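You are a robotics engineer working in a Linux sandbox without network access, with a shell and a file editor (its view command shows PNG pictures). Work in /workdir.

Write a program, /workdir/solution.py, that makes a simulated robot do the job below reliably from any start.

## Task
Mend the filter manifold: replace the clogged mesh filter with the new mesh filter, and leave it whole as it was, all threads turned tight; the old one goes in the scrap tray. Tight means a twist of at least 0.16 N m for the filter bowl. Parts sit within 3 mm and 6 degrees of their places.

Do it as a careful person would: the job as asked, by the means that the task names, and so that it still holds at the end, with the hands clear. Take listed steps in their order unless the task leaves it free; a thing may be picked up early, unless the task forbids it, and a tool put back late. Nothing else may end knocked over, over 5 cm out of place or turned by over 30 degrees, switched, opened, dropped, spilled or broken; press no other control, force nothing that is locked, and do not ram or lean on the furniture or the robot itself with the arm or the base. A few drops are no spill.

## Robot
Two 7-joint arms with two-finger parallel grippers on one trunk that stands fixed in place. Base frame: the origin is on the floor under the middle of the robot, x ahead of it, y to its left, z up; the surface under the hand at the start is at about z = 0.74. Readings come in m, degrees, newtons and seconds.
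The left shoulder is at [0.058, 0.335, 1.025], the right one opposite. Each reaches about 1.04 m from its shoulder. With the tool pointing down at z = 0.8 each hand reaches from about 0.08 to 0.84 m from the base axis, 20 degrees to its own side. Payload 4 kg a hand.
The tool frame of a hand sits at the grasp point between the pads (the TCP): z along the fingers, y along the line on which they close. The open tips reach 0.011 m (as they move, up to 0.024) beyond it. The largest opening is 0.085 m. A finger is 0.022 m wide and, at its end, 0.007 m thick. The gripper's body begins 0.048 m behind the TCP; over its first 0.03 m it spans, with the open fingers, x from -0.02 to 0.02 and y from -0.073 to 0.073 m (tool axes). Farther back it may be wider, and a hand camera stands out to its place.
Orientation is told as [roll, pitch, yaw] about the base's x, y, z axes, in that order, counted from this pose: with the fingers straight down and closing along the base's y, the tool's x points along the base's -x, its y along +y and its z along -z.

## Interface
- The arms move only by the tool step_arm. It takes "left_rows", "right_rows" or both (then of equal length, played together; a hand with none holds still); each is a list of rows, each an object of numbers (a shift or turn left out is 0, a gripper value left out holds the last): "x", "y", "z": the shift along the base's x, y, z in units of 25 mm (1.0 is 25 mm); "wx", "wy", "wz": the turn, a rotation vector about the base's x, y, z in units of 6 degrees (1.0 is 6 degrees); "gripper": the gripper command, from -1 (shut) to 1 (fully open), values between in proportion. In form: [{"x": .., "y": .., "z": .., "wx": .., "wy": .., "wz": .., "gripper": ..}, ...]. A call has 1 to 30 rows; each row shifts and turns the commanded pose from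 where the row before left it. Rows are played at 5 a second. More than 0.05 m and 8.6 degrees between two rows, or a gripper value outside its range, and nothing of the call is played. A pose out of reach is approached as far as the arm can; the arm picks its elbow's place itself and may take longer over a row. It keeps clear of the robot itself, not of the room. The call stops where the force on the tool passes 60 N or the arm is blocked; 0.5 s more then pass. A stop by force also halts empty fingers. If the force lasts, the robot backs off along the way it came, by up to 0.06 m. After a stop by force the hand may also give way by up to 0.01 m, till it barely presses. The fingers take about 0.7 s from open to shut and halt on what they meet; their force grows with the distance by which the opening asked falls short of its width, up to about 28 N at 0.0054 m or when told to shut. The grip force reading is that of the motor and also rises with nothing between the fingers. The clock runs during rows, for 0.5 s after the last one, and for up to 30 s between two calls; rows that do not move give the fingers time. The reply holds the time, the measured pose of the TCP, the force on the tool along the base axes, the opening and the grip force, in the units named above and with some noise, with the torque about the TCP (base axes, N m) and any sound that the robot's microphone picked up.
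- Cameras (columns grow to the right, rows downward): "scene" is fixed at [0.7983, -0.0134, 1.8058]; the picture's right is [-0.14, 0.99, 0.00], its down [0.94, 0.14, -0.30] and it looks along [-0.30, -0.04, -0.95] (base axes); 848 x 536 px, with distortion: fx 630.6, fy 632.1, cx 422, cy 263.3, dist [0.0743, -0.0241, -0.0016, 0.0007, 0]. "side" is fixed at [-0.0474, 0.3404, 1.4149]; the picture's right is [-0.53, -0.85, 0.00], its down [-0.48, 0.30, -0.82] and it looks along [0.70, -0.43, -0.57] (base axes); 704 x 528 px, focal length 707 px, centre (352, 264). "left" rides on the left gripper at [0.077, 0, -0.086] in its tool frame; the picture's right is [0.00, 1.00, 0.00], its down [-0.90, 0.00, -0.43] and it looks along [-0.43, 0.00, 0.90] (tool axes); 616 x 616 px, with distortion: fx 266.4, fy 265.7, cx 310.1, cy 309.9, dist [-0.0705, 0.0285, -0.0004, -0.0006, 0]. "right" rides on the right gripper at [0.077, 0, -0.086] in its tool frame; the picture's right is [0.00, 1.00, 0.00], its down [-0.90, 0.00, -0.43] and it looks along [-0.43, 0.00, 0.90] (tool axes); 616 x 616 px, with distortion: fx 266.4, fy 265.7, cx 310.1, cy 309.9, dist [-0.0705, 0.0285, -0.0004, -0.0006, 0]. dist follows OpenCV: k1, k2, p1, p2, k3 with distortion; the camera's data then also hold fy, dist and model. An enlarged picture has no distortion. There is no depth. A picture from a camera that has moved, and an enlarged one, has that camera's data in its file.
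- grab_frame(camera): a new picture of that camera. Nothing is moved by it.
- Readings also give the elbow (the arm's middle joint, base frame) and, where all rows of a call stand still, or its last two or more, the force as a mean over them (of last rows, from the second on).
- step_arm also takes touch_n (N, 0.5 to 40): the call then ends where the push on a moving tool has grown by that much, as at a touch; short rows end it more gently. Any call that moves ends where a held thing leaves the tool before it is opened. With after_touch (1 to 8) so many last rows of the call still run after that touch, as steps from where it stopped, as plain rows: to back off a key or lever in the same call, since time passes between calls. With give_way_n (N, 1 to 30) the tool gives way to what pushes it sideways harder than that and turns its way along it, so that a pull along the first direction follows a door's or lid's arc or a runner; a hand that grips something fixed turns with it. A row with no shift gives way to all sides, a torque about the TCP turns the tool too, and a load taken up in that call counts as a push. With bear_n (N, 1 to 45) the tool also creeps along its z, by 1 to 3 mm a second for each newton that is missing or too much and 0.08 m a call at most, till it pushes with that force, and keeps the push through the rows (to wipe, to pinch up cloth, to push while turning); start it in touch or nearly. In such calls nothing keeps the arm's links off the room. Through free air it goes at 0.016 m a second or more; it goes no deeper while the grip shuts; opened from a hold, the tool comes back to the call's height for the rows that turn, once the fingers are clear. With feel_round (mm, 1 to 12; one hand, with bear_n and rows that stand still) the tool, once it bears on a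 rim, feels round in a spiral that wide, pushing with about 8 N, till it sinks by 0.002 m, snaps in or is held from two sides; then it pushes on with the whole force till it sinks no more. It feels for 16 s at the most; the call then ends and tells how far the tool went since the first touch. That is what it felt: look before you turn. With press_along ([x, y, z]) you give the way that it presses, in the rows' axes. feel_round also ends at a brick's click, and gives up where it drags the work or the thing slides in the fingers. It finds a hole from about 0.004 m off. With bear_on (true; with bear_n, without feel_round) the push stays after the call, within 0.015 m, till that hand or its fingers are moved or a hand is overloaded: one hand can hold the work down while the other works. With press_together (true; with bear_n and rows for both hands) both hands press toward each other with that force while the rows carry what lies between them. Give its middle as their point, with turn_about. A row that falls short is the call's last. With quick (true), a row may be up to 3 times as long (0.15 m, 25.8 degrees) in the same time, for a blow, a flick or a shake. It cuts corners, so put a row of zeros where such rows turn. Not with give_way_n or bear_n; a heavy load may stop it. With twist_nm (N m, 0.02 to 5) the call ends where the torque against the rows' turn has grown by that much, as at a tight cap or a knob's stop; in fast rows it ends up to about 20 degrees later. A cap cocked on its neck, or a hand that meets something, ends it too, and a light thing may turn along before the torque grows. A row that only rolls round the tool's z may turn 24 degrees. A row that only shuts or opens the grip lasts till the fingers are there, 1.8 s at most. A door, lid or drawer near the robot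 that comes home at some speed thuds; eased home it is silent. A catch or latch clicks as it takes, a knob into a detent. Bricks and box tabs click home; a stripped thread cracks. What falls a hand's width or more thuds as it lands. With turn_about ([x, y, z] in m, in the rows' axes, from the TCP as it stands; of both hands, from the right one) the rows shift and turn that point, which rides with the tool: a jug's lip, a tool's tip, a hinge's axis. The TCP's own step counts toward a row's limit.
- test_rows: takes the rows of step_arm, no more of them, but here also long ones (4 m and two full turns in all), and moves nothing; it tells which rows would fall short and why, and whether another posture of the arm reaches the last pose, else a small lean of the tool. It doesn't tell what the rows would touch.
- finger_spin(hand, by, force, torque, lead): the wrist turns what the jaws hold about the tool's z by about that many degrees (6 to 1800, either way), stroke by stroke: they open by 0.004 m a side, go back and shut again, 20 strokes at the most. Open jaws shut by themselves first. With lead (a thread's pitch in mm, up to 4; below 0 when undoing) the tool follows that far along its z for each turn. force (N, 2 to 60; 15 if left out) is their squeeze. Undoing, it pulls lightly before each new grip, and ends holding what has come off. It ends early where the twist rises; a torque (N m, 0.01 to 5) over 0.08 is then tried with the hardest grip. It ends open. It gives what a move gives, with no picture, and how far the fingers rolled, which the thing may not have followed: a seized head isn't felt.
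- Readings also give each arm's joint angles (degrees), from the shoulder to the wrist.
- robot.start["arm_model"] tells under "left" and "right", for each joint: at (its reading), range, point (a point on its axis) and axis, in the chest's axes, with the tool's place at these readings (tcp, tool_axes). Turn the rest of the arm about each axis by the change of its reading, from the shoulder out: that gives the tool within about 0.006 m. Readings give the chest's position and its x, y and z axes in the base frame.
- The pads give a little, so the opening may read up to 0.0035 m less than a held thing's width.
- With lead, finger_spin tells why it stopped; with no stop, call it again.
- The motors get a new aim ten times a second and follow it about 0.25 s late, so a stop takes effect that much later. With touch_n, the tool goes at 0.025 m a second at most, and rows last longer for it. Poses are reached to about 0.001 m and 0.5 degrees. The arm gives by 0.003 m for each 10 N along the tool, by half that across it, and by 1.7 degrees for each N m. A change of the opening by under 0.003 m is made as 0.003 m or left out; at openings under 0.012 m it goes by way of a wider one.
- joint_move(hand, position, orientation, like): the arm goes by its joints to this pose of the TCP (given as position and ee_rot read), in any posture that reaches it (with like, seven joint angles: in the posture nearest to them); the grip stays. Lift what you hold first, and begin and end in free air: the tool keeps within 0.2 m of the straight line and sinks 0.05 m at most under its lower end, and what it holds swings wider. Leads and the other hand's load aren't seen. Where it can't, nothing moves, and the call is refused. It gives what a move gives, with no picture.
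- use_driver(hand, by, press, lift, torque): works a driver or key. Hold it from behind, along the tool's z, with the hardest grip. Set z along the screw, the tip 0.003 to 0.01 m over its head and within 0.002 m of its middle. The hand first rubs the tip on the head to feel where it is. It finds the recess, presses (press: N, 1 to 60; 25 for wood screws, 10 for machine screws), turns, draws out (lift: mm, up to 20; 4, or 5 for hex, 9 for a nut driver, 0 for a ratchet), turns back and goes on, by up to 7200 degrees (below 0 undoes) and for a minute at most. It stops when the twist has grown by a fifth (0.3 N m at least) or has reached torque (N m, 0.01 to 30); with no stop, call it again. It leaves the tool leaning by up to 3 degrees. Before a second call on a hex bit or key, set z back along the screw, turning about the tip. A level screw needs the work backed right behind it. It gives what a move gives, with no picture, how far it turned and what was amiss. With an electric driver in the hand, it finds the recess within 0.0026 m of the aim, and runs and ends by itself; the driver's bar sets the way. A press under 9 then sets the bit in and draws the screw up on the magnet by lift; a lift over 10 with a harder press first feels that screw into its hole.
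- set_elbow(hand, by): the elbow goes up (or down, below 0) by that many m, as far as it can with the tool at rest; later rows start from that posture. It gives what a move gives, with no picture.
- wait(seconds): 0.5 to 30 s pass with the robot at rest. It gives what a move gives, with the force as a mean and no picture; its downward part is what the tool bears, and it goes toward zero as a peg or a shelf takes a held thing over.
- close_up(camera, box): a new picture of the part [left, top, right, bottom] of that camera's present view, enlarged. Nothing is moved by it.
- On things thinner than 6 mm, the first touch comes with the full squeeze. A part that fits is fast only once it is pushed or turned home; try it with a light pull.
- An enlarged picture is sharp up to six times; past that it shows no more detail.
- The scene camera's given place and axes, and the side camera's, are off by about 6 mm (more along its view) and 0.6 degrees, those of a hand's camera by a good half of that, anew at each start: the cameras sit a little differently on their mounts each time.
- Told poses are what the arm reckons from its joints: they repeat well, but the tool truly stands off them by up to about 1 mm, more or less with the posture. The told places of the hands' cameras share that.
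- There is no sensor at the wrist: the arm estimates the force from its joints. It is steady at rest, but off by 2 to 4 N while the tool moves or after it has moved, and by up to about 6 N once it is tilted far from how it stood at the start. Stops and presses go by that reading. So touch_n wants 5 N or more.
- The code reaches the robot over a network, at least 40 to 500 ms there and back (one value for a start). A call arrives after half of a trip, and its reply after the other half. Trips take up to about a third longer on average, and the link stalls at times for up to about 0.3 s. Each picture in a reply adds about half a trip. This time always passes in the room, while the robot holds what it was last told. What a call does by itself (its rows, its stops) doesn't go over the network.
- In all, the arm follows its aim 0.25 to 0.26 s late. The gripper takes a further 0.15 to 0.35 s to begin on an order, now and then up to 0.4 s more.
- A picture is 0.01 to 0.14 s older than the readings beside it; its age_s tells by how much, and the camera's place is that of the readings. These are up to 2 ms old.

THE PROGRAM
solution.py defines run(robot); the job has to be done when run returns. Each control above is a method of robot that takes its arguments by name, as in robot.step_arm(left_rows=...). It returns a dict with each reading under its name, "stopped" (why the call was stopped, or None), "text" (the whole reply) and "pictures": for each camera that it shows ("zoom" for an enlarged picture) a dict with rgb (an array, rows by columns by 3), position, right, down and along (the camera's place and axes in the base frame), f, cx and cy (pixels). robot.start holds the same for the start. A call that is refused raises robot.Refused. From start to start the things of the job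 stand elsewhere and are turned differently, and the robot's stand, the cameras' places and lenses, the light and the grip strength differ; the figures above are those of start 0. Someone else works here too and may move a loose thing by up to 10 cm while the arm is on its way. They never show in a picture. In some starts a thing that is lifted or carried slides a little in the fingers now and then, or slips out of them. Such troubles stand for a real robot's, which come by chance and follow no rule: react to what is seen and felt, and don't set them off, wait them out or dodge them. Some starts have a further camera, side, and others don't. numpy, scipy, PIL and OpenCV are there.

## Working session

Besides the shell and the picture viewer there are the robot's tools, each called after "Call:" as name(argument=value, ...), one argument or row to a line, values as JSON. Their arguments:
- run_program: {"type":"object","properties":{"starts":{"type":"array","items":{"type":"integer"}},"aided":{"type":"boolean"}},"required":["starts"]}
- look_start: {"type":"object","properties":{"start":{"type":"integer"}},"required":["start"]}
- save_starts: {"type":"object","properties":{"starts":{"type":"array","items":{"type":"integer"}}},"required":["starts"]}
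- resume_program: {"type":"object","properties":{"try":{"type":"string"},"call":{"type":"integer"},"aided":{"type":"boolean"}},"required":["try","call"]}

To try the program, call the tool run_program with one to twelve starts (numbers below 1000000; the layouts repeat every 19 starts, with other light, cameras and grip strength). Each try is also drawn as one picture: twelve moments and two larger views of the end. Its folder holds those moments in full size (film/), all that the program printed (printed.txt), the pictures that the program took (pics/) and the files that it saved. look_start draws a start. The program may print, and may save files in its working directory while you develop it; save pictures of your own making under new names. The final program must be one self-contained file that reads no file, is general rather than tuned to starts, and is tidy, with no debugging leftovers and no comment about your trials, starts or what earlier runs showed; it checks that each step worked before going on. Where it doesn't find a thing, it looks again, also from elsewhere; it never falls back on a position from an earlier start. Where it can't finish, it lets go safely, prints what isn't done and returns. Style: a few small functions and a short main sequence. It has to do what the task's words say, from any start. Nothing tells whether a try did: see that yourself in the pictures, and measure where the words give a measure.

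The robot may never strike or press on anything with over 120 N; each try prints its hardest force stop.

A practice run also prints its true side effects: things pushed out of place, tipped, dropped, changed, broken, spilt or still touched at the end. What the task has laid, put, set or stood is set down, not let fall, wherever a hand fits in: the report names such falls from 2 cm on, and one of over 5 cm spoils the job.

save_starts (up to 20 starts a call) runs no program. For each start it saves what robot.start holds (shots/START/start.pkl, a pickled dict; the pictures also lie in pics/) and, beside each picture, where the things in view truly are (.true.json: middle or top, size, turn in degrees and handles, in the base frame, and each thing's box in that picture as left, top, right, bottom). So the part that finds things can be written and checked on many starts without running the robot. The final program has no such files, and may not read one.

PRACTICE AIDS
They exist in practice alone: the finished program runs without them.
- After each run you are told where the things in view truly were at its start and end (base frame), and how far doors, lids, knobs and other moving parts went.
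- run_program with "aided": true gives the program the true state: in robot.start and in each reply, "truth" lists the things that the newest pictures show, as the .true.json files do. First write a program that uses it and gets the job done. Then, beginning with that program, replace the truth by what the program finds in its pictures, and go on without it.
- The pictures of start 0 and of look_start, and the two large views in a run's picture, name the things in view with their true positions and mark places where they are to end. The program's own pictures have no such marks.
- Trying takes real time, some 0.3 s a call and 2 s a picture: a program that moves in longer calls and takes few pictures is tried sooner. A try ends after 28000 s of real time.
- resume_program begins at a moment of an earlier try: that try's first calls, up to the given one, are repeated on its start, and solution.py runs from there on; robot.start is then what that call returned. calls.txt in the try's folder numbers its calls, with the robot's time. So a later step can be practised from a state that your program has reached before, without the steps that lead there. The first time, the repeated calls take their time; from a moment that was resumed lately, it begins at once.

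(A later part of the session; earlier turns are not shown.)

Call:
resume_program(
  try="014_start46",
  call=121,
  aided=true,
)

```text
start 46: the program ran to its end; ended at 301 s after 41 calls; force stops 0; side effects: mf bowl is still touched; picture: runs/017_start46/film.png
truly, at the start (base frame, m): new mesh filter middle [0.634, -0.174, 0.778], turned 2.0 degrees; filter bowl middle [0.575, 0.015, 0.841], turned -90.0 degrees; scrap tray top [0.595, 0.245, 0.743], turned -90.0 degrees; scrap tray middle [0.595, 0.245, 0.755], turned -90.0 degrees
truly, at the end (base frame, m): new mesh filter middle [0.634, -0.174, 0.778], turned 2.0 degrees; filter bowl middle [0.575, 0.013, 0.859], turned -41.0 degrees; scrap tray top [0.595, 0.245, 0.743], turned -90.0 degrees; scrap tray middle [0.595, 0.245, 0.755], turned -90.0 degrees; leaflet middle [0.822, 0.133, 0.873], turned -90.0 degrees
start [ 0.8797 -0.2995] None [1.6, -1.1, 0.6] [0.11, 0.09, 0.03] 0.0444 [(0.849, -100.0)]
roll -20 [  0.8795 -20.3003] None [2.4, 0.0, 1.7] [-0.04, 0.11, 0.08] 0.0441 [(0.849, -121.0)]
roll -40 [  0.8793 -60.2997] None [3.0, 1.2, -0.2] [-0.08, 0.16, 0.05] 0.0441 [(0.849, -161.0)]
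roll -40 [   0.8789 -100.4005] None [2.2, -0.5, -0.6] [-0.05, 0.24, 0.03] 0.0441 [(0.849, 158.0)]
roll 40 [  0.8794 -60.2997] None [0.7, -1.2, 1.1] [-0.34, -0.24, -0.08] 0.0435 [(0.849, -165.0)]
roll 40 [  0.8798 -20.4003] None [2.7, -2.8, -2.5] [-0.21, 0.08, 0.14] 0.0435 [(0.849, -125.0)]
roll 10 [  0.8799 -10.4003] None [2.0, -3.5, -1.8] [-0.15, 0.07, 0.0] 0.0435 [(0.849, -115.0)]
roll 10 [ 0.8799 -0.5003] None [0.8, -3.7, -1.4] [-0.06, -0.09, 0.11] 0.0435 [(0.849, -105.0)]
roll 10 [0.881 9.899] None [4.0, -1.8, 0.1] [-0.32, 0.23, -0.05] 0.0435 [(0.85, -95.0)]
roll 10 [ 0.88   19.7986] None [1.4, -1.8, -2.8] [-0.31, -0.22, -0.01] 0.0435 [(0.849, -85.0)]
roll 20 [ 0.8805 39.6997] None [3.1, -2.2, -0.2] [-0.16, 0.15, -0.11] 0.0435 [(0.85, -65.0)]
roll -120 [  0.8794 -80.6002] None [4.6, -5.4, -1.5] [0.01, 0.53, -0.01] 0.0435 [(0.849, 175.0)]
twist stop [ 0.8807 63.5003] None [3.0, -2.4, -1.3] [0.08, 0.17, 0.05] 0.0435 [(0.849, -41.0)]
roll -120 [  0.8796 -56.5   ] None [0.6, -3.2, 0.4] [-0.31, -0.09, 0.02] 0.0435 [(0.849, -161.0)]
preload [  0.8796 -56.8   ] None [0.8, -2.7, -0.9] [-0.4, -0.25, -0.02] 0.0435 [(0.849, -162.0)]
roll 40 [  0.8799 -16.601 ] None [2.4, -0.6, -1.4] [-0.44, -0.02, -0.05] 0.0435 [(0.849, -121.0)]
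roll 40 [ 0.8801 23.5   ] None [3.0, -2.1, -2.5] [-0.11, 0.13, -0.12] 0.0435 [(0.849, -81.0)]
roll 20 [ 0.8803 43.6   ] None [1.9, -2.1, -0.9] [-0.29, -0.04, 0.04] 0.0435 [(0.849, -61.0)]
roll 20 [ 0.8831 63.4998] None [2.8, 0.9, -2.7] [-0.25, 0.19, -0.01] 0.0432 [(0.852, -41.0)]
roll 20 [ 0.8823 64.8997] None [0.6, 0.8, -2.6] [-0.24, 0.01, 0.05] 0.0432 [(0.851, -40.0)]
pull [ 0.8899 64.2997] None [2.0, 2.5, -1.2] [-0.56, 0.21, -0.08] 0.0432 [(0.859, -41.0)]
```

```bash
cd /workdir && cat > /tmp/cg.py <<'EOF'
import glob,re,numpy as np
def f(t): return np.array([float(x.replace('-.','-0.')) if x not in('.','-.') else 0 for x in t.split()])
R={}
for p in sorted(glob.glob('runs/01[0134]*/log.txt')):
    part=None
    for l in open(p):
        m=re.search(r' pick (\w+) \(\[(.*?)\].*gap',l)
        if m: part=m[1]; g=f(m[2])
        m=re.search(r'check_grip .*#(\d+) P\(\[(.*?)\]\|\[(.*?)\]\) match (\S+) err \[(.*?)\] tilt (\d+)/(\d+)',l)
        if m:
            c,a,e=f(m[2]),f(m[3]),f(m[5]); R.setdefault(part,[]).append((p[5:-8],int(m[1]),c[2]*1e3,e[2],np.hypot(*e[:2]),float(m[4]),int(m[6]),int(m[7]),g[4],a[2]))
for k,v in R.items():
    A=np.array([x[2:] for x in v]); s=(A[:,5]<20)&(abs(A[:,7])>.9); 
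    print(k,len(v),'true offset',np.round(np.percentile(A[s,0]+A[s,1],[0,5,50,95,100]),1),'err z',np.round(np.percentile(A[:,1],[0,5,50,95,100]),1),'err xy',np.round(np.percentile(A[:,2],[50,95,100]),1))
    for x in v:
        if abs(x[3])>3.2 or x[4]>2.6 or abs(x[6]-x[7])>3 and x[7]<80: print('    ',*[np.round(y,2) if not isinstance(y,str) else y for y in x])
EOF
python /tmp/cg.py
```

```text
bowl 68 true offset [29.5 29.9 31.4 35.5 51.6] err z [-7.7 -3.1 -0.1  3.7  6. ] err xy [0.9 2.4 3.2]
     010_start0 33 52.6 -1.0 2.42 0.89 9 0 0.0 -0.99
     010_start11 16 38.0 -3.9 2.39 0.96 0 1 0.0 -1.0
     010_start6 34 33.7 -3.7 2.78 0.91 16 0 0.0 -0.96
     011_start22 16 26.6 3.6 0.41 0.97 0 1 10.0 -0.98
     011_start28 19 36.2 -1.9 3.2 0.97 1 1 0.0 -1.0
     013_start37 16 25.7 5.5 0.64 0.97 0 1 0.0 -1.0
     013_start39 55 3.8 -3.6 2.89 0.93 22 20 30.0 -0.15
     014_start35 89 16.4 -7.7 0.61 0.81 0 1 -10.0 -0.17
     014_start38 44 27.2 3.9 1.03 0.94 1 1 0.0 -1.0
     014_start38 47 25.0 6.0 1.26 0.94 0 0 0.0 -1.0
     014_start38 48 26.9 3.8 1.94 0.96 0 0 0.0 -1.0
spring 58 true offset [14.4 15.2 16.7 18.1 18.9] err z [-4.4 -3.6 -0.5  1.7  3.2] err xy [0.7 3.4 3.6]
     010_start0 19 20.2 -4.1 2.91 0.95 1 0 0.0 -1.0
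     010_start11 19 21.4 -4.4 2.55 0.91 1 0 0.0 -1.0
     011_start27 35 13.2 3.2 3.44 0.89 0 0 0.0 -1.0
     013_start37 38 16.5 1.6 3.49 0.88 3 0 0.0 -1.0
     013_start39 43 20.2 -3.5 0.4 0.81 0 0 0.0 -1.0
     013_start40 42 18.3 -3.3 0.42 0.86 0 0 0.0 -1.0
     014_start34 46 15.7 0.8 3.65 0.78 0 0 0.0 -1.0
     014_start44 32 20.1 -3.9 3.34 0.95 0 0 0.0 -1.0
clogged 27 true offset [16.5 17.  18.4 20.2 20.5] err z [-4.1 -3.1 -0.3  1.1  1.5] err xy [0.9 2.3 3.4]
     010_start0 23 22.0 -4.1 3.41 0.69 1 0 10.0 -0.98
     011_start29 60 23.2 -0.3 0.5 0.76 7 0 -40.0 -0.73
new 26 true offset [18.1 18.2 19.2 20.8 21. ] err z [-2.  -1.6  0.4  1.3  1.7] err xy [0.9 2.1 2.4]
     014_start32 47 19.9 1.0 1.39 0.71 9 0 -40.0 -0.75
```

```bash
cd /workdir; wc -l src/main.py; sed -n 1,450p src/main.py
```

```text
1307 src/main.py
"""Replace the clogged mesh filter of the filter manifold.

The hand cameras find the parts by fitting their outlines, and a height map of the bench keeps
the gripper clear of everything else. Each move of a part is checked by feel and by sight; a part
that is not where it should be is searched for and picked up as it lies.

A pose of a hand is [x, y, z, yaw, tilt]: the jaws always close along a level line, and the tilt
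swings the fingers from straight down toward the heading given by the yaw.
"""
from contextlib import suppress
from dataclasses import dataclass, replace
from functools import lru_cache
from itertools import chain, combinations, islice, product
from typing import Callable, NamedTuple

import cv2
import numpy as np
from scipy.optimize import least_squares
from scipy.spatial import cKDTree
from scipy.spatial.transform import Rotation

UP = np.array([0.0, 0.0, 1.0])
BENCH, BENCH_SIZE = 0.74, np.array([0.85, 1.4, 0])
BLOCK_TOP = 0.788
TRAY_FLOOR, TRAY_RIM = 0.743, 0.77
MAP_CORNER, MAP_CELL, MAP_SHAPE = np.array([-0.1, -1.0]), 0.002, (1000, 700)
MARGIN, HEADROOM = 0.015, 0.02  # kept beside and above things while travelling
FULL_GAP = 0.085
PITCH, STROKE = 0.002, 300  # of the bowl's thread; degrees in one turn of the wrist
TWIST = 0.3  # N m with which the bowl is tightened


class Mishap(Exception):
    """A step went wrong in a way that another try may mend."""


class Slip(Mishap):
    """A part has left the jaws."""


class Unfinished(Exception):
    """The job cannot go on."""


class Place(NamedTuple):
    centre: np.ndarray
    axis: np.ndarray

    @property
    def stands(self):
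        return abs(self.axis[2]) > 0.94


# ---------------------------------------------------------------- geometry

def length(vectors):
    return np.linalg.norm(vectors, axis=-1)


def unit(vectors):
    return vectors / (length(vectors)[..., None] + 1e-12)


def angle(first, second):
    return np.degrees(np.arccos(np.clip((unit(first) * unit(second)).sum(-1), -1, 1)))


def bearing(vector):
    return np.degrees(np.arctan2(vector[1], vector[0]))


def heading(yaw):
    return np.array([np.cos(np.radians(yaw)), np.sin(np.radians(yaw)), 0])


def wrapped(degrees):
    return (degrees + 180) % 360 - 180


def grid(*ranges):
    return np.array(list(product(*ranges)), float)


def tool_axes(poses):
    turns = Rotation.from_euler('ZY', poses[..., 3:].reshape(-1, 2) * [1, -1], degrees=True)
    return turns.as_matrix().reshape(*poses.shape[:-1], 3, 3) * [-1, 1, -1]


def resampled(poses, shift, turn):
    """The path through the poses, in even steps of at most this shift and turn."""
    steps = np.diff(poses, axis=0)
    way = np.r_[0, np.cumsum(np.maximum(length(steps[:, :3]) / shift, length(steps[:, 3:]) / turn))]
    marks = np.linspace(0, way[-1], int(way[-1]) + 2)
    return np.column_stack([np.interp(marks, way, column) for column in np.transpose(poses)])


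def tip_reach(gap):
    return 0.011 + 0.013 * np.sqrt(max(0, 1 - (gap / FULL_GAP) ** 2))


def gripper_boxes(gap):
    """Fingers and palm (the first eight), camera and wrist, as ranges along the tool's axes."""
    pad, tip = gap / 2, tip_reach(gap)
    half = [(-0.011, 0.011, pad, pad + 0.007, tip - 0.038, tip),
            (-0.011, 0.011, pad, pad + 0.014, tip - 0.045, tip - 0.007),
            (-0.02, 0.02, pad, pad + 0.027, -0.085, tip - 0.04),
            (-0.02, 0.02, 0, min(0.073, pad + 0.05), -0.085, -0.048)]
    other_half = [(a, b, -d, -c, e, f) for a, b, c, d, e, f in half]
    rest = [(0, 0.105, -0.02, 0.02, -0.125, -0.07),
            (0, 0.085, -0.045, 0.045, -0.17, -0.125),
            (-0.046, 0.046, -0.055, 0.055, -0.36, -0.085)]
    return np.reshape(half + other_half + rest, (-1, 3, 2))


@lru_cache
def gripper_points(*gaps):
    """Points all over the gripper's surface at these openings, in the tool frame."""
    faces = []
    for box in np.vstack([gripper_boxes(gap) for gap in gaps]):
        points = grid(*(np.linspace(low, high, 2 + int((high - low) / 0.009)) for low, high in box))
        faces.append(points[(points[..., None] == box).any((1, 2))])
    return np.unique(np.vstack(faces), axis=0)


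def slab(middle, yaw, xs, ys, top):
    """The upper corners of a box that is set out from a point along a heading."""
    corners = middle + grid(xs, ys) @ [heading(yaw), heading(yaw + 90)]
    return np.c_[corners[:, :2], np.full(4, top)]


def build_up(heights, points):
    """Raise the height map to the top of the points, all over their footprint."""
    cells = np.round((points[:, :2] - MAP_CORNER) / MAP_CELL).astype(np.int32)
    layer = cv2.fillConvexPoly(np.zeros_like(heights), cv2.convexHull(cells), points[:, 2].max())
    np.maximum(heights, layer, out=heights)


def look_up(heights, points):
    cells = np.round((points[..., :2] - MAP_CORNER) / MAP_CELL).astype(int)
    return heights[cells[..., 1].clip(0, MAP_SHAPE[0] - 1), cells[..., 0].clip(0, MAP_SHAPE[1] - 1)]


def lowest(poses, body, heights):
    """The least height of the TCP, for each pose, that keeps these tool points over the map."""
    points = body @ np.swapaxes(tool_axes(poses), -1, -2)
    return (look_up(heights, points + poses[..., None, :3]) - points[..., 2]).max(-1)


# ---------------------------------------------------------------- the parts and how they look

def ramp(value, low, high):
    return np.clip((value - low) / (high - low), 0, 1)


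def blur(image, sigma):
    return cv2.GaussianBlur(image, (0, 0), sigma)


def disc(size):
    return cv2.getStructuringElement(cv2.MORPH_ELLIPSE, (int(size) | 1,) * 2)


def blue(view, pixel):
    red, _, blue_ = cv2.split(blur(view.rgb, 1))
    return ramp((blue_ - red) / (blue_ + red + 0.15), 0.06, 0.16)


def black(view, pixel):
    rgb = blur(view.rgb, 1)
    red, green, blue_ = cv2.split(rgb)
    light = rgb.max(2)
    around = cv2.dilate(light, np.ones((3, 3)), iterations=max(2, round(0.002 / pixel)))
    dark = ramp(light, 0.48, 0.36)
    edge = ramp(light / (around + 0.01), 0.8, 0.6) * ramp(light, 0.7, 0.6)
    sheen = ramp(green - (red + blue_) / 2, 0.07, 0.04) * ramp(light, 0.95, 0.8)
    return np.maximum.reduce([dark, edge, sheen]) * ramp(np.abs(red - blue_), 0.22, 0.16)


def coiled(view, pixel):
    light = np.log(blur(view.rgb[..., [0, 2]].mean(2), 0.00022 / pixel) + 0.15)
    wires = view.free * ramp(cv2.morphologyEx(light, cv2.MORPH_TOPHAT, disc(0.0032 / pixel)), 0.08, 0.16)
    coil = cv2.morphologyEx(wires, cv2.MORPH_CLOSE, disc(0.005 / pixel))
    return cv2.dilate(cv2.morphologyEx(coil, cv2.MORPH_OPEN, disc(0.0015 / pixel)), disc(0.001 / pixel))


def clogged(wall):
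    return ramp(np.abs(blur(wall[12:-8], 1) - blur(wall[12:-8], 3)).mean(), 0.026, 0.042)


def clean(wall):
    return 1 - clogged(wall)


def striped(wall):
    along, around = (np.abs(np.diff(wall, axis=axis)).mean() + 1e-6 for axis in (0, 1))
    return ramp(along / around, 0.5, 1.8)


def ribbed(wall):
    top, bottom = (np.abs(np.diff(zone.mean(0), 2)).mean() + 1e-6 for zone in (wall[-15:-2], wall[2:15]))
    return ramp(top / bottom, 0.3, 1.5)


@dataclass(eq=False)
class Part:
    name: str
    cue: Callable  # how much each pixel of a view looks like it
    marks: Callable  # how much an unrolled wall looks like its own, the right way up
    profile: tuple  # rings of (height, radius, whether the wall above the ring shows the cue)
    surround: float  # width of the band round it that should not show the cue
    bore: float  # radius of the hole through it
    width: float  # opening of the jaws that hold it
    hold: float  # where it is pinched, above its centre
    seat: float  # height of its centre when it is put on the manifold
    sure: float  # the belief that is enough there, where some of it is hidden

    def __post_init__(self):
        self.half, self.radius = self.profile[-1][0], self.profile[0][1]

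    def extent(self, axis, direction=UP):
        """How far it reaches from its centre along a direction."""
        share = min(1, abs(axis @ direction))
        return self.half * share + self.radius * np.sqrt(1 - share ** 2)

    def rims(self, place):
        across = unit(np.cross(place.axis, [0.6, 0.48, 0.64]))
        turns = np.linspace(0, 2 * np.pi, 32, endpoint=False)[:, None]
        circle = np.cos(turns) * across + np.sin(turns) * np.cross(place.axis, across)
        return np.array([place.centre + h * place.axis + r * circle for h, r, _ in self.profile])

    def outline(self, place):
        return self.rims(place).reshape(-1, 3)


CAPPED = ((-0.038, 0.013, 1), (-0.0305, 0.013, 0), (0.0305, 0.013, 1), (0.038, 0.013, 0))
COIL = ((-0.01, 0.011, 1), (0.01, 0.011, 0))
COLLARED = ((-0.053, 0.0245, 1), (-0.036, 0.0245, 1), (-0.033, 0.022, 1), (0.05, 0.0225, 1), (0.053, 0.02, 0))
NEW = Part('new mesh filter', blue, clean, CAPPED,
           surround=0.004, bore=0.0085, width=0.0258, hold=0.01, seat=0.826, sure=0.25)
OLD = replace(NEW, name='clogged mesh filter', marks=clogged)
SPRING = Part('filter spring', coiled, striped, COIL,
              surround=0.004, bore=0.008, width=0.0214, hold=0, seat=0.874, sure=0.28)
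BOWL = Part('filter bowl', black, ribbed, COLLARED,
            surround=0.01, bore=0, width=0.0443, hold=0.024, seat=0.849, sure=0.55)


# ---------------------------------------------------------------- seeing

@dataclass
class View:
    """A pinhole picture, with its colours balanced and the gripper's own pixels marked as not free."""
    origin: np.ndarray
    axes: np.ndarray
    focal: float
    middle: np.ndarray
    rgb: np.ndarray = None
    free: np.ndarray = None

    def mounted(self, error):
        return replace(self, origin=self.origin + self.axes @ error[:3],
                       axes=self.axes @ Rotation.from_rotvec(error[3:]).as_matrix())

    def project(self, points):
        local = (points - self.origin) @ self.axes
        return local[..., :2] / np.maximum(local[..., 2:], 0.005) * self.focal + self.middle

    def on_level(self, pixels, z):
        rays = np.insert((pixels - self.middle) / self.focal, 2, 1, axis=-1) @ self.axes.T
        return self.origin + rays * (z - self.origin[2]) / np.minimum(rays[..., 2:], -0.01)

    def pixel_size(self, point):
        return max((point - self.origin) @ self.axes[:, 2], 0.05) / self.focal

    def sample(self, image, points):
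        return cv2.remap(image, self.project(points).astype(np.float32), None, cv2.INTER_LINEAR)


def fill(canvas, pixels, value):
    corners = np.round(pixels.reshape(-1, 2) * 16).astype(np.int32)
    cv2.fillConvexPoly(canvas, cv2.convexHull(corners), value, shift=4)


def draw(part, place, view, corner, shape):
    """The cue that the part would give in a window of the view."""
    canvas = np.zeros(shape, np.float32)
    rims = part.rims(place)
    eye = (view.origin - place.centre) @ place.axis
    for i in sorted(range(len(rims) - 1), key=lambda i: -abs(part.profile[i][0] - eye)):
        fill(canvas, view.project(rims[i:i + 2]) - corner, part.profile[i][2])
    if part.bore and abs(eye) > part.half:
        cap = rims[-2:] if eye > 0 else rims[:2]
        middles = cap.mean(1, keepdims=True)
        mouths = view.project(middles + unit(cap - middles) * part.bore) - corner
        area, hole = cv2.intersectConvexConvex(*mouths.astype(np.float32))
        if area > 1:
            fill(canvas, hole, 0)
    return canvas


class Sight:
    """What one view shows of one part that is thought to be near a point."""

    def __init__(self, part, view, point):
        self.part, self.view, self.pixel = part, view, view.pixel_size(point)
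        self.cue = part.cue(view, self.pixel).astype(np.float32)

    def window(self, place, margin):
        """Cue, free pixels, a way to draw the part and the pixel size, in a small window round a place."""
        pixel = self.view.pixel_size(place.centre)
        step = max(1, round(0.0008 / pixel))
        outline = self.view.project(self.part.outline(place))
        corner = np.floor(outline.min(0) - margin / pixel)
        size = np.minimum(np.ceil((outline.max(0) + margin / pixel - corner) / step), 400).astype(int)

        def shrink(image):
            return cv2.resize(image, size, interpolation=cv2.INTER_AREA)

        def cut(image):
            return shrink(cv2.warpAffine(image, np.c_[np.eye(2), -corner], size * step, flags=cv2.INTER_NEAREST))

        def model(other):
            return shrink(draw(self.part, other, self.view, corner, size[::-1] * step))

        return cut(self.cue), cut(self.view.free), model, pixel * step

    def match(self, place, must_show=0.85):
        """Overlap, from 0 to 1, of the cue with the part drawn at this place."""
        cue, free, model, pixel = self.window(place, self.part.surround + 0.002)
        drawn = model(place)
        near = cv2.dilate(drawn, np.ones((3, 3)), iterations=max(1, round(self.part.surround / pixel))) > 0
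        union = (np.maximum(cue, drawn) * free * near).sum()
        return (np.minimum(cue, drawn) * free).sum() / max(union, must_show * drawn.sum(), 1)

    def misfit(self, around, softness):
        """The blurred difference between cue and drawing, as a function of places near this one."""
        cue, free, model, pixel = self.window(around, 0.006 + 3 * softness)
        gain = 2e4 * pixel * np.sqrt(softness)
        return lambda place: gain * blur((model(place) - cue) * free, softness / pixel).ravel()

    def marks(self, place):
        """How well the wall that faces the camera bears the part's own marks."""
        facing = unit(np.cross(place.axis, np.cross(self.view.origin - place.centre, place.axis)))
        turns = np.linspace(-0.8, 0.8, 48)[:, None]
        arc = self.part.width / 2 * (np.cos(turns) * facing + np.sin(turns) * np.cross(place.axis, facing))
        wall = place.centre + np.linspace(-0.9, 0.9, 48)[:, None, None] * self.part.half * place.axis + arc
        return self.part.marks(np.log(self.view.sample(blur(self.view.rgb.mean(2), 1), wall) + 0.1))

    def guesses(self, heights):
        """The best places, standing or lying on the map, for each strong patch of the cue."""
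        part = self.part
        small = cv2.resize(self.cue * self.view.free, None, fx=0.25, fy=0.25, interpolation=cv2.INTER_AREA)
        heat = blur(small, part.radius / self.pixel / 4)
        peaks = np.argwhere((heat == cv2.dilate(heat, np.ones((7, 7)))) & (heat > 0.1))
        peaks = sorted(peaks, key=lambda peak: -heat[tuple(peak)])[:8]
        offset = part.half - 0.004 if part.cue is blue else 0
        for peak, level in product(peaks, (BENCH, BLOCK_TOP)):
            for axes in ([UP, -UP], [heading(yaw) for yaw in range(0, 360, 15)]):
                places = []
                for axis in axes:
                    height = level + part.extent(axis) + offset * axis[2]
                    place = Place(self.view.on_level(4 * peak[::-1] + 1.5, height) - offset * axis, axis)
                    if abs(look_up(heights, place.centre) - level) < 0.012:
                        places.append(place)
                if places:
                    yield max(places, key=self.match)


def fit(sights, place, shifts, turns=()):
    """The place that suits the sights best; shifts and turns are how far it is likely to be off."""
    moves = np.array([np.r_[s, 0, 0, 0] for s in shifts] + [np.r_[0, 0, 0, np.radians(t)] for t in turns])
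    sizes = length(moves * np.repeat([1, sights[0].part.half + 0.01], 3))

    def moved(amounts):
        twist = amounts @ moves
        return Place(place.centre + twist[:3], Rotation.from_rotvec(twist[3:]).apply(place.axis))

    def misfit(amounts):
        return np.concatenate([measure(moved(amounts)) for measure in measures])

    amounts = np.zeros(len(moves))
    for softness in (0.004, 0.002, 0.001):
        measures = [sight.misfit(moved(amounts), softness) for sight in sights]
        for _ in range(5):
            slope = np.array([(misfit(amounts + nudge) - misfit(amounts - nudge)) / (2 * nudge.max())
                              for nudge in np.diag(0.0006 / sizes)])
            step = np.linalg.solve(slope @ slope.T + np.eye(len(moves)), slope @ misfit(amounts) + amounts)
            size = np.abs(step * sizes).max() + 1e-9
            amounts = amounts - step * min(1, 1.5 * softness / size)
            if size < softness / 15:
                break
    return moved(amounts)


def fit_resting(sights, place, rise=0.0005, lean=0):
    """Fit a part that rests on something: it may be shifted, and turned if it lies."""
    turns = [] if place.stands else [15 * UP]
    if lean:
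        turns += list(lean * np.eye(3)[:2]) if place.stands else [lean * unit(np.cross(UP, place.axis))]
    return fit(sights, place, np.diag([0.03, 0.03, rise]), turns)


def belief(sights, place, must_show=0.85):
    """How surely the part is at this place, by the two sights that show it best."""
    beliefs = [sight.match(place, must_show) * (0.4 + 0.6 * sight.marks(place)) for sight in sights]
    return np.mean(sorted(beliefs)[-2:]) if sights else 0


def recognise(sights, guesses):
    """The most believable place that a fit of all sights reaches from one of the guesses."""
    def refined(place):
        matches = [sight.match(place) for sight in sights]
        clear = [sight for sight, match in zip(sights, matches) if match >= 0.6 * max(matches)]
        if len(clear) == 1:
            return fit_resting(clear, place)
        centre, axis = fit_resting(clear, place, 0.008, 5)
        if abs(axis[2]) > 0.985:
            return fit_resting(clear, Place(centre, UP * np.sign(axis[2])), 0.008)
        return Place(centre, unit(axis * [1, 1, abs(axis[2]) > 0.07]))

    ranked = sorted(guesses, key=lambda place: -belief(sights, place))
    best = max(map(refined, ranked[:4]), key=lambda place: belief(sights, place))
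    return max(map(refined, [best, Place(best.centre, -best.axis)]), key=lambda place: belief(sights, place))


def is_green(rgb, by=1.08):
    return rgb[..., 1] > by * rgb[..., [0, 2]].max(-1)


def specks(view):
    """Pixels of the light specks on the bench."""
    ground = cv2.medianBlur((ramp(view.rgb, 0, 2) * 255).astype(np.uint8), 31) / 127.5 + 0.01
    gain = (view.rgb / ground).min(2)
    clear = cv2.erode((is_green(ground) & (blur(gain, 1) > 0.8)).astype(np.uint8), np.ones((15, 15)))
    _, _, stats, middles = cv2.connectedComponentsWithStats((blur(gain, 0.8) > 1.13).astype(np.uint8))
    found = [m for m, area in zip(middles, stats[:, 4]) if 6 < area < 300 and clear[int(m[1]), int(m[0])]]
    return np.reshape(found, (-1, 2))


def mount_error(views):
    """The error of the camera's mount that makes all views agree about the specks on the bench."""
    marks = [specks(view) for view in views]

    def on_bench(error):
        return [view.mounted(error).on_level(pixels, BENCH)[:, :2] for view, pixels in zip(views, marks)]

    def misfit(error):
        points = on_bench(error)
        return np.concatenate([(points[i][a] - points[j][b]).ravel() for i, j, a, b in pairs] + [0.04 * error])

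    error = np.zeros(6)
```

```bash
cd /workdir; sed -n 450,900p src/main.py
```

```text
    error = np.zeros(6)
    for reach in (0.025, 0.012, 0.005, 0.002):
        points, pairs = on_bench(error), []
        for i, j in combinations(range(len(views)), 2):
            distances, nearest = cKDTree(points[j]).query(points[i])
            pairs.append((i, j, distances < reach, nearest[distances < reach]))
        error = least_squares(misfit, error, loss='cauchy', f_scale=reach / 5, x_scale=0.003).x
    return error


def see_bench(views):
    """The middle of the green bench top."""
    step = 0.005
    cells = grid(np.arange(260) * step, np.arange(-200, 200) * step, [BENCH]).reshape(260, 400, 3)
    votes = sum(v.sample(np.where(is_green(blur(v.rgb, 2), 1.11), v.free, -v.free), cells) for v in views)
    top = np.ones(np.round(BENCH_SIZE[:2] / step).astype(int), np.float32)
    scores = cv2.matchTemplate(votes.clip(-1, 1), top, cv2.TM_CCORR)
    return cells[np.unravel_index(scores.argmax(), scores.shape)] + BENCH_SIZE / 2


def surroundings(bench):
    """The robot's own trunk, and walls along the other three edges of the bench, as boxes."""
    depth, width, _ = BENCH_SIZE / 2 - 0.01
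    walls = [slab(bench, yaw, (out, 2), (-2, 2), 1.2) for yaw, out in ((0, depth), (90, width), (270, width))]
    return [slab(np.zeros(3), 0, (-0.1, 0.17), (-0.6, 0.6), 0.9), *walls]


def see_tray(view):
    """Middle, yaw and half sizes of the red tray, if the view shows the whole of it."""
    red, green, blue_ = cv2.split(blur(view.rgb, 1))
    mask = ((red > 1.5 * green) & (blue_ > 0.62 * green) & (view.free > 0)).astype(np.uint8)
    patches, _ = cv2.findContours(cv2.morphologyEx(mask, cv2.MORPH_CLOSE, disc(7)), cv2.RETR_EXTERNAL,
                                  cv2.CHAIN_APPROX_SIMPLE)
    for patch in filter(lambda patch: cv2.contourArea(patch) > 1000, patches):
        foot, rim = (cv2.convexHull(np.float32(1000 * view.on_level(patch, z)[..., :2])) for z in (BENCH, TRAY_RIM))
        area, shared = cv2.intersectConvexConvex(foot, rim)
        if area > 10000:
            middle, sizes, yaw = cv2.minAreaRect(shared)
            if 115 < min(sizes) and 132 < max(sizes) < 170:
                return np.r_[middle, 0] / 1000, yaw, np.array(sizes) / 2000
    return None


def see_leaflet(view):
    """The leaflet that stands behind the work, as a flight of steps; none if there is no such sheet."""
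    rgb = blur(view.rgb, 1)
    paper = ramp(rgb.min(2) / (rgb.max(2) + 0.01), 0.82, 0.9) * ramp(rgb.min(2), 0.6, 0.9)
    contrast = (paper - is_green(rgb) * ramp(rgb[..., 1], 0.5, 0.7)).astype(np.float32) * view.free
    back, side = grid(np.arange(-0.0275, 0.08, 0.005), np.arange(-0.26, 0.27, 0.02)).T
    signs = np.where((back > 0) & (np.abs(side) < 0.21), 1, -1)
    rise = BENCH + 2 * back.clip(0)
    best = np.array([0.82, 0, 0])
    for scale in (1, 0.2, 0.04):
        tries = best + scale * grid(np.linspace(-0.2, 0.2, 21), np.linspace(-0.4, 0.4, 15), np.linspace(-30, 30, 13))
        points = (tries[:, :2] @ [1, 1j])[:, None] + np.exp(1j * np.radians(tries[:, 2:])) * (back + 1j * side)
        scores = view.sample(contrast, np.dstack(np.broadcast_arrays(points.real, points.imag, rise))) @ signs
        best = tries[scores.argmax()]
    if scores.max() < 0.3 * len(signs):
        return []
    return [slab(best * [1, 1, 0], best[2], (depth, 0.2), (-0.22, 0.22), BENCH + 2 * depth + 0.004)
            for depth in np.arange(0, 0.135, 0.004)]


def see_manifold(views, axis):
    """The manifold's body as boxes, turned to the brass fittings at its two ends."""
    offsets = grid(*[np.arange(-0.08, 0.08, 0.002)] * 2, [0])
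    offsets = offsets[np.abs(length(offsets) - 0.067) < 0.012]
    red, green, blue_ = np.mean([v.sample(v.rgb, (axis + offsets + 0.768 * UP)[None])[0] for v in views], 0).T
    brass = ramp((red - blue_) * (red > green), 0.1, 0.3)
    yaw = wrapped(np.degrees(np.angle(brass @ (offsets @ [1, 1j, 0]) ** 2)) + 180) / 2
    boxes = [((-0.052, 0.052), (-0.079, 0.079), 0.749), ((-0.03, 0.03), (-0.049, 0.049), BLOCK_TOP),
             ((-0.044, 0), (0.01, 0.042), 0.785), ((-0.01, 0.01), (-0.076, 0.076), 0.778),
             ((-0.02, 0.02), (-0.02, 0.02), 0.797), ((-0.003, 0.003), (-0.003, 0.003), 0.878)]
    return [slab(axis, yaw, *box) for box in boxes]


def see_bare(views, spots):
    """Those of the spots that have bare bench all round them in one of the views."""
    around = spots[:, None] + grid(*[np.linspace(-0.04, 0.04, 9)] * 2, [0])
    shares = [view.sample(is_green(blur(view.rgb, 2)) * view.free, around).mean(1) for view in views]
    return spots[np.max(shares, 0) > 0.93]


# ---------------------------------------------------------------- a hand and its camera

class Hand:
    def __init__(self, robot, side):
        self.robot, self.side, self.reply = robot, side, robot.start
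        self.sign = 1 if side == 'left' else -1
        self.shoulder = np.array([0.058, 0.335 * self.sign, 1.025])
        self.home = np.array([0.36, 0.48 * self.sign, 1.12, 50 * self.sign, 0])
        self.lens = robot.start['pictures'][side]
        self.mount, self.balance, self.first_views = np.zeros(6), 1, []

    @property
    def gap(self):
        return self.reply[f'{self.side}_finger_gap']

    @property
    def position(self):
        return np.array(self.reply[f'{self.side}_position'])

    @property
    def axes(self):
        return Rotation.from_euler('xyz', self.reply[f'{self.side}_ee_rot'], degrees=True).as_matrix() * [-1, 1, -1]

    @property
    def pose(self):
        return np.r_[self.position, wrapped(bearing(self.axes[:, 1]) - 90), bearing(-self.axes[2, ::-2])]

    def holds(self, part):
        return abs(self.gap - part.width) < 0.003

    def yaw_at(self, point, turn):
        """The yaw that is turned this far outward from the arm's line to a point."""
        return bearing(point - self.shoulder) + self.sign * turn

    def strain(self, poses):
        """How hard poses are on the arm's reach and wrist, with the elbow up; 1 is the limit."""
        axes = tool_axes(poses)
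        line = poses[..., :3] - 0.3095 * axes[..., 2] - self.shoulder
        reach, sideways = length(line), unit(np.cross(UP, line))
        cosine = np.clip((reach ** 2 + 0.3143 ** 2 - 0.4208 ** 2) / (2 * reach * 0.3143), -1, 1)[..., None]
        forearm = cosine * unit(line) - np.sqrt(1 - cosine ** 2) * np.cross(unit(line), sideways)
        hinge = np.cross(forearm, axes[..., 2])
        return np.maximum.reduce([1 + 2 * (reach - 0.72), 1 + 2 * (0.33 - reach), 1 + 4 * (0.2 - length(line[..., :2])),
                                  angle(sideways, heading(90 + 20 * self.sign)) / 80, angle(hinge, sideways) / 120,
                                  np.abs(angle(forearm, axes[..., 2]) - 70) / 42, angle(hinge, -axes[..., 1]) / 158])

    def step(self, rows, **options):
        """Play rows; tell whether they all ran."""
        for first in range(0, len(rows), 30):
            self.reply = self.robot.step_arm(**{f'{self.side}_rows': rows[first:first + 30]}, **options)
            if self.reply['stopped']:
                return False
        return True

    def follow(self, poses, pace=0.03, **options):
        """Go through the poses; tell whether nothing stopped the hand."""
        path = np.vstack([self.pose, poses])
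        path[:, 3] = np.unwrap(path[:, 3], period=360)
        path = resampled(path, pace, 7.5)
        axes = Rotation.from_matrix([self.axes, *tool_axes(path[1:])])
        turns = (axes[1:] * axes[:-1].inv()).as_rotvec(degrees=True)
        steps = np.c_[np.diff(path[:, :3], axis=0) / 0.025, turns / 6]
        return self.step([dict(zip(('x', 'y', 'z', 'wx', 'wy', 'wz'), row)) for row in steps.tolist()], **options)

    def at_height(self, z):
        return np.r_[self.position[:2], z, self.pose[3:]]

    def lower(self, pose, beyond=0):
        """Go down to a pose, or a little beyond, till something is met; tell how far above it the hand ends."""
        while True:
            before = self.position[2]
            free = self.follow([pose - beyond * np.eye(5)[2]], 0.005, touch_n=7)
            if free or min(self.position[2] - pose[2], before - self.position[2]) < 0.003:
                return self.position[2] - pose[2]

    def feel_in(self):
        """Feel round, pressing lightly downward, till what is held sinks into its seat."""
        self.step([{'z': 0}] * 3, bear_n=10, feel_round=6, press_along=[0, 0, -1])

    def roll(self, degrees):
        rows = int(abs(degrees) / 23.5) + 1
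        return self.step([{'wz': degrees / rows / 6}] * rows)

    def jaws(self, gap):
        self.step([{'gripper': 2 * gap / FULL_GAP - 1}])

    def go_home(self):
        self.jaws(FULL_GAP)
        try:
            self.reply = self.robot.joint_move(hand=self.side, position=self.home[:3].tolist(),
                                               orientation=[0, 0, 50 * self.sign], like=[-43, 4, -17, 89, 1, 87, 156])
        except self.robot.Refused:
            self.follow([self.home])

    def camera(self):
        mount = np.array([[0, -0.903, -0.43], [1, 0, 0], [0, -0.43, 0.903]])
        return View(self.position + self.axes @ [0.077, 0, -0.086], self.axes @ mount,
                    self.lens['f'], np.array([self.lens['cx'], self.lens['cy']]))

    def faces(self, points):
        camera = self.camera()
        central = (np.abs(camera.project(points) - [310, 200]) < [220, 120]).all(-1)
        return central & (np.abs(length(points - camera.origin) - 0.37) < 0.13)

    def view(self, point=None, radius=None):
        """A picture taken at rest: of all that the camera sees, or enlarged round a point."""
        self.reply = self.robot.wait(seconds=0.5)
        size = len(self.lens['rgb'])
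        middle, half = np.full(2, size / 2), size / 2
        if point is not None:
            half = np.clip(radius / self.camera().pixel_size(point), size / 12, half)
            middle = np.clip(self.camera().project(point), half, size - half)
        box = np.round(np.r_[middle - half, middle + half]).astype(int).tolist()
        picture = self.robot.close_up(camera=self.side, box=box)['pictures']['zoom']
        view = View(np.array(picture['position']), np.column_stack([picture[k] for k in ('right', 'down', 'along')]),
                    picture['f'], np.array([picture['cx'], picture['cy']]),
                    (picture['rgb'] * self.balance).astype(np.float32),
                    np.ones(picture['rgb'].shape[:2], np.float32)).mounted(self.mount)
        for box in gripper_boxes(self.gap)[:8]:
            fill(view.free, view.project(self.position + grid(*box + [-0.0012, 0.0012]) @ self.axes.T), 0)
        return view

    def calibrate(self):
        """Look at the bench from all round, to learn the camera's colour cast and how it sits."""
        station = np.array([0.48, 0.15 * self.sign, 1.0])
        self.follow([[0.5, 0.05 * self.sign, 1.08, 0, 38]], 0.045)
        views = [self.view()]
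        self.follow([np.r_[station, self.yaw_at(station, 45), 0]])
        for turn in (90, 90, 90, -270):
            views.append(self.view())
            self.roll(self.sign * turn)
        bench = np.median([view.rgb[:len(view.rgb) // 2] for view in views], axis=(0, 1, 2))
        self.balance = np.float32([0.85, 1, 0.8] / bench)
        views = [replace(view, rgb=view.rgb * self.balance) for view in views]
        self.mount = mount_error(views)
        self.first_views = [view.mounted(self.mount) for view in views]

    def route(self, start, end, body, heights):
        """A path that climbs once, just enough to clear the map, and that the arm can follow; or None."""
        short = wrapped(end[3] - start[3])
        for share, turn in product((None, 0.5, 0, 1), (short, short - np.copysign(360, short))):
            stops = [start, np.r_[end[:3], start[3] + turn, end[4]]]
            if share is not None:
                stops.insert(1, np.array([0.5, 0.15 * self.sign, 0.95, start[3] + share * turn, 0]))
            path = resampled(stops, 0.012, 4)
            z = np.maximum(path[:, 2], lowest(path, body, heights) + HEADROOM)
            z = np.maximum.reduce([z, np.r_[z[1:], 0], np.r_[0, z[:-1]]])
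            path[:, 2] = np.minimum(np.maximum.accumulate(z), np.maximum.accumulate(z[::-1])[::-1])
            if self.strain(path).max() < max(1.02, self.strain(path[0]) + 0.02):
                return np.vstack([path, np.r_[end[:3], path[-1, 3:]]])
        return None


# ---------------------------------------------------------------- grasps

class Hold(NamedTuple):
    """A part in the jaws, with its place in the tool frame."""
    part: Part
    place: Place

    def poses(self, spots, yaws, lean):
        """Poses that rest the part on the spots, its axis leaning so far from upright toward the yaw."""
        tilt = wrapped(bearing(-self.place.axis[::-2]) - lean)
        poses = np.array([np.r_[spot, yaw, tilt] for spot, yaw in product(spots, yaws)])
        poses[:, :3] += (self.part.radius if lean else self.part.half) * UP - tool_axes(poses) @ self.place.centre
        return poses


def hold_at(part, place, position, axes):
    return Hold(part, Place((place.centre - position) @ axes, place.axis @ axes))


def grasps(part, place, tilt):
    """Poses that pinch the part at this tilt, with the finger tips short of what it rests or will rest on."""
    end = max(0, part.half - 0.013)
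    yaws = range(0, 360, 15) if place.stands else bearing(place.axis) + np.array([0, 180])
    for yaw, hold in product(yaws, {part.hold} if place.stands else {part.hold, end, 0, -end}):
        axes = tool_axes(np.array([0, 0, 0, yaw, tilt]))
        tip = hold * place.axis + 0.015 * axes[:, 2]
        for up in (place.axis, UP):
            tip += up * max(0, 0.003 - part.extent(place.axis, up) - tip @ up + 0.011 * abs(axes[:, 0] @ up))
        yield np.r_[place.centre + tip - tip_reach(part.width) * axes[:, 2], yaw, tilt], abs(hold - part.hold)


def rakes(part, place, way):
    """Poses from which the shut finger tips roll a lying part by its top, or push it by its end, this way."""
    poses = np.c_[np.zeros((60, 3)), grid(bearing(way) + np.arange(0, 360, 30), (-20, 0, 15, 30, 45))]
    axes = tool_axes(poses)
    edge = tip_reach(0) * axes[..., 2] - 0.011 * axes[..., 0] * np.sign(axes[:, 2:, 0].round(3))
    lengthwise = abs(way @ place.axis) > 0.7
    poses[:, :3] = place.centre - edge + (-(part.half + 0.025) * way if lengthwise else (part.width / 2 - 0.003) * UP)
    return poses


class Goal(NamedTuple):
    name: str
    spots: Callable  # points on which a part may be set down there, the best first
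    has: Callable  # whether a part is there


class Plan(NamedTuple):
    grasp: np.ndarray
    opening: float
    spot: np.ndarray
    yaw: float
    lean: float


# ---------------------------------------------------------------- the job

class Job:
    def __init__(self, robot):
        self.hands = [Hand(robot, 'right'), Hand(robot, 'left')]
        self.hand = self.hands[0]
        self.fixtures = np.full(MAP_SHAPE, BENCH, np.float32)
        self.places = {}
        self.bench = self.axis = self.tray = self.bare = self.tight_height = self.held = None
        self.aside = Goal('set aside', self.bench_spots, self.is_aside)
        self.scrap = Goal('in the scrap tray', self.tray_spots, self.is_in_tray)
        self.manifold = Goal('on the manifold', self.seat_spots, self.is_seated)

    # where things are and where they go

    def heights(self, margin=0, without=()):
        heights = self.fixtures.copy()
        for part, place in self.places.items():
            if part not in without:
                build_up(heights, part.outline(place))
        if self.tray:
            middle, yaw, (x, y) = self.tray
            for turn, out, side in ((0, x, y), (90, y, x), (180, x, y), (270, y, x)):
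                build_up(heights, slab(middle, yaw + turn, (out - 0.005, out), (-side, side), TRAY_RIM))
        return cv2.dilate(heights, disc(2 * margin / MAP_CELL))

    def seat(self, part):
        return Place(self.axis + part.seat * UP, UP)

    def seat_spots(self, part):
        return [self.axis + (part.seat - part.half) * UP]

    def tray_spots(self, part):
        middle, yaw, _ = self.tray
        offsets = sorted(grid(*[(0, -0.025, 0.025)] * 2), key=length)
        return middle + TRAY_FLOOR * UP + np.array(offsets) @ [heading(yaw), heading(yaw + 90)]

    def bench_spots(self, part):
        spots = self.bare[look_up(self.heights(0.08, [part]), self.bare) < BENCH + 0.001]
        for place in self.places.values():
            spots = spots if place.stands else spots[length(spots - place.centre) > 0.15]
        handy = self.axis + 0.16 * heading(bearing(self.hands[0].shoulder - self.axis))
        return spots[np.argsort(length((spots - handy)[:, :2]))[:12]]

    def is_over_bench(self, points):
        return (np.abs(points - self.bench) < BENCH_SIZE / 2)[..., :2].all(-1)

    def is_on_stem(self, part):
        centre, axis = self.places[part]
        return length((centre - self.axis)[:2]) < 0.01 and -0.014 < centre[2] - part.seat < 0.008 and axis[2] > 0.97

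    def is_seated(self, part):
        return self.is_on_stem(part) and length((self.places[part].centre - self.axis)[:2]) < 0.0023

    def is_aside(self, part):
        return length(self.places[part].centre[:2] - self.axis[:2]) > 0.04

    def is_in_tray(self, part):
        middle, yaw, halves = self.tray
        offset = (self.places[part].centre - middle) @ np.transpose([heading(yaw), heading(yaw + 90)])
        return (np.abs(offset) < halves - 0.01).all() and self.places[part].centre[2] < 0.79

    # getting about

    def clearance(self, held):
        """The points that travel with the hand and the map that they must stay over."""
        if held:
            body = np.vstack([gripper_points(held.part.width), held.part.outline(held.place)])
            return body, self.heights(MARGIN, [held.part])
        return gripper_points(FULL_GAP, 0.045), np.maximum(self.heights(MARGIN), BENCH + 2 * BOWL.half)

    def above(self, poses, held):
        """The poses, lifted to where the hand can travel."""
        lifted = poses.copy()
        lifted[..., 2] = np.maximum(poses[..., 2], lowest(poses, *self.clearance(held)) + HEADROOM)
        return lifted

    def check_hold(self):
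        if self.held and not self.hand.holds(self.held.part):
            raise Slip(f'the {self.held.part.name} slipped out')

    def rise(self):
        clear = self.above(self.hand.pose, self.held)
        free = clear[2] < self.hand.position[2] + 0.002 or self.hand.follow([clear], 0.012 if self.held else 0.025)
        self.check_hold()
        if not free:
            raise Mishap('the hand could not rise')

    def travel(self, pose):
        self.rise()
        path = self.hand.route(self.hand.pose, pose, *self.clearance(self.held))
        if path is None:
            raise Mishap('the arm has no way to get there')
        free = self.hand.follow(path, 0.03 if self.held else 0.04)
        if free and length(self.hand.position - pose[:3]) > 0.001:
            free = self.hand.follow([pose])
        self.check_hold()
        if not free or length(self.hand.position - pose[:3]) > 0.005:
            raise Mishap('the hand did not get there')

    def use(self, hand):
        if hand is not self.hand:
            with suppress(Mishap):
                self.travel(self.hand.home)
            self.hand.go_home()
            self.hand = hand
        if not hand.first_views:
            hand.calibrate()

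    def face(self, point, distance, turn, tilt=0):
        """Go where the camera faces a point, about at this turn and tilt of the hand; tell whether it could."""
        changes = grid(range(-30, 31, 15), range(-60, 51, 10))
        poses = np.c_[np.zeros((len(changes), 3)), changes + [self.hand.yaw_at(point, turn), 0]]
        poses[:, :3] = point - distance * tool_axes(poses)[..., 2]
        lifted = self.above(poses, None)
        costs = np.abs(changes - [0, tilt]) @ [1 / 30, 1 / 15] + (lifted - poses)[:, 2] / 0.04
        costs[(self.hand.strain(lifted) > 1) | (lifted[:, 2] > poses[:, 2] + 0.1)] = np.inf
        if costs.min() < np.inf:
            with suppress(Mishap):
                self.travel(lifted[costs.argmin()])
                return True
        return False

    # finding the parts

    def sight(self, part, point):
        return Sight(part, self.hand.view(point, 0.025 + 1.3 * part.half), point)

    def bench_only(self, sight):
        """The sight with all that lies beyond the edges of the bench left out."""
        pixels = np.indices(sight.view.free.shape[::-1]).T
        sight.view.free *= self.is_over_bench(sight.view.on_level(pixels, BENCH))
        return sight

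    def inspect(self, part, guess, heights):
        """Look at a place from all sides; note where the part is, if it is there."""
        stops = (turn for turn in (45, 135, 225, 315, 270, 180, 90)
                 if self.face(guess.centre, 0.13, turn, 20 if part is SPRING else 0))
        sights = [self.bench_only(self.sight(part, guess.centre)) for _ in islice(stops, 4)]
        if not sights:
            return False
        place = recognise(sights, [guess, *(other for sight in sights for other in sight.guesses(heights))])
        if belief(sights, place) < 0.55 or place.centre[2] - part.extent(place.axis) < heights.min() - 0.01:
            return False
        self.places[part] = place if part is BOWL or place.axis[2] > 0 else Place(place.centre, -place.axis)
        return True

    def sweep(self, part, cells, near, turn):
        """Sights of a part that cover those cells of the bench that the hand can face, outward from a point."""
        point, reach = near, grid(*[(-0.02 - part.half, 0, 0.02 + part.half)] * 2, [0])
        while len(cells):
            order = np.argsort(length(cells - near) + length(cells - point) - self.hand.faces(cells))
            point, cells = cells[order[0]], cells[order[1:]]
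            if self.hand.faces(point) or self.face(point, 0.27, turn, 15):
                view = self.hand.view(point, 0.09 + 3.5 * part.half)
                cells = cells[view.sample(view.free, np.vstack([point, cells])[:, None] + reach).min(1)[1:] < 0.5]
                for other, place in self.places.items():
                    fill(view.free, view.project(other.outline(place)), 0)
                yield self.bench_only(Sight(part, view, point))
```

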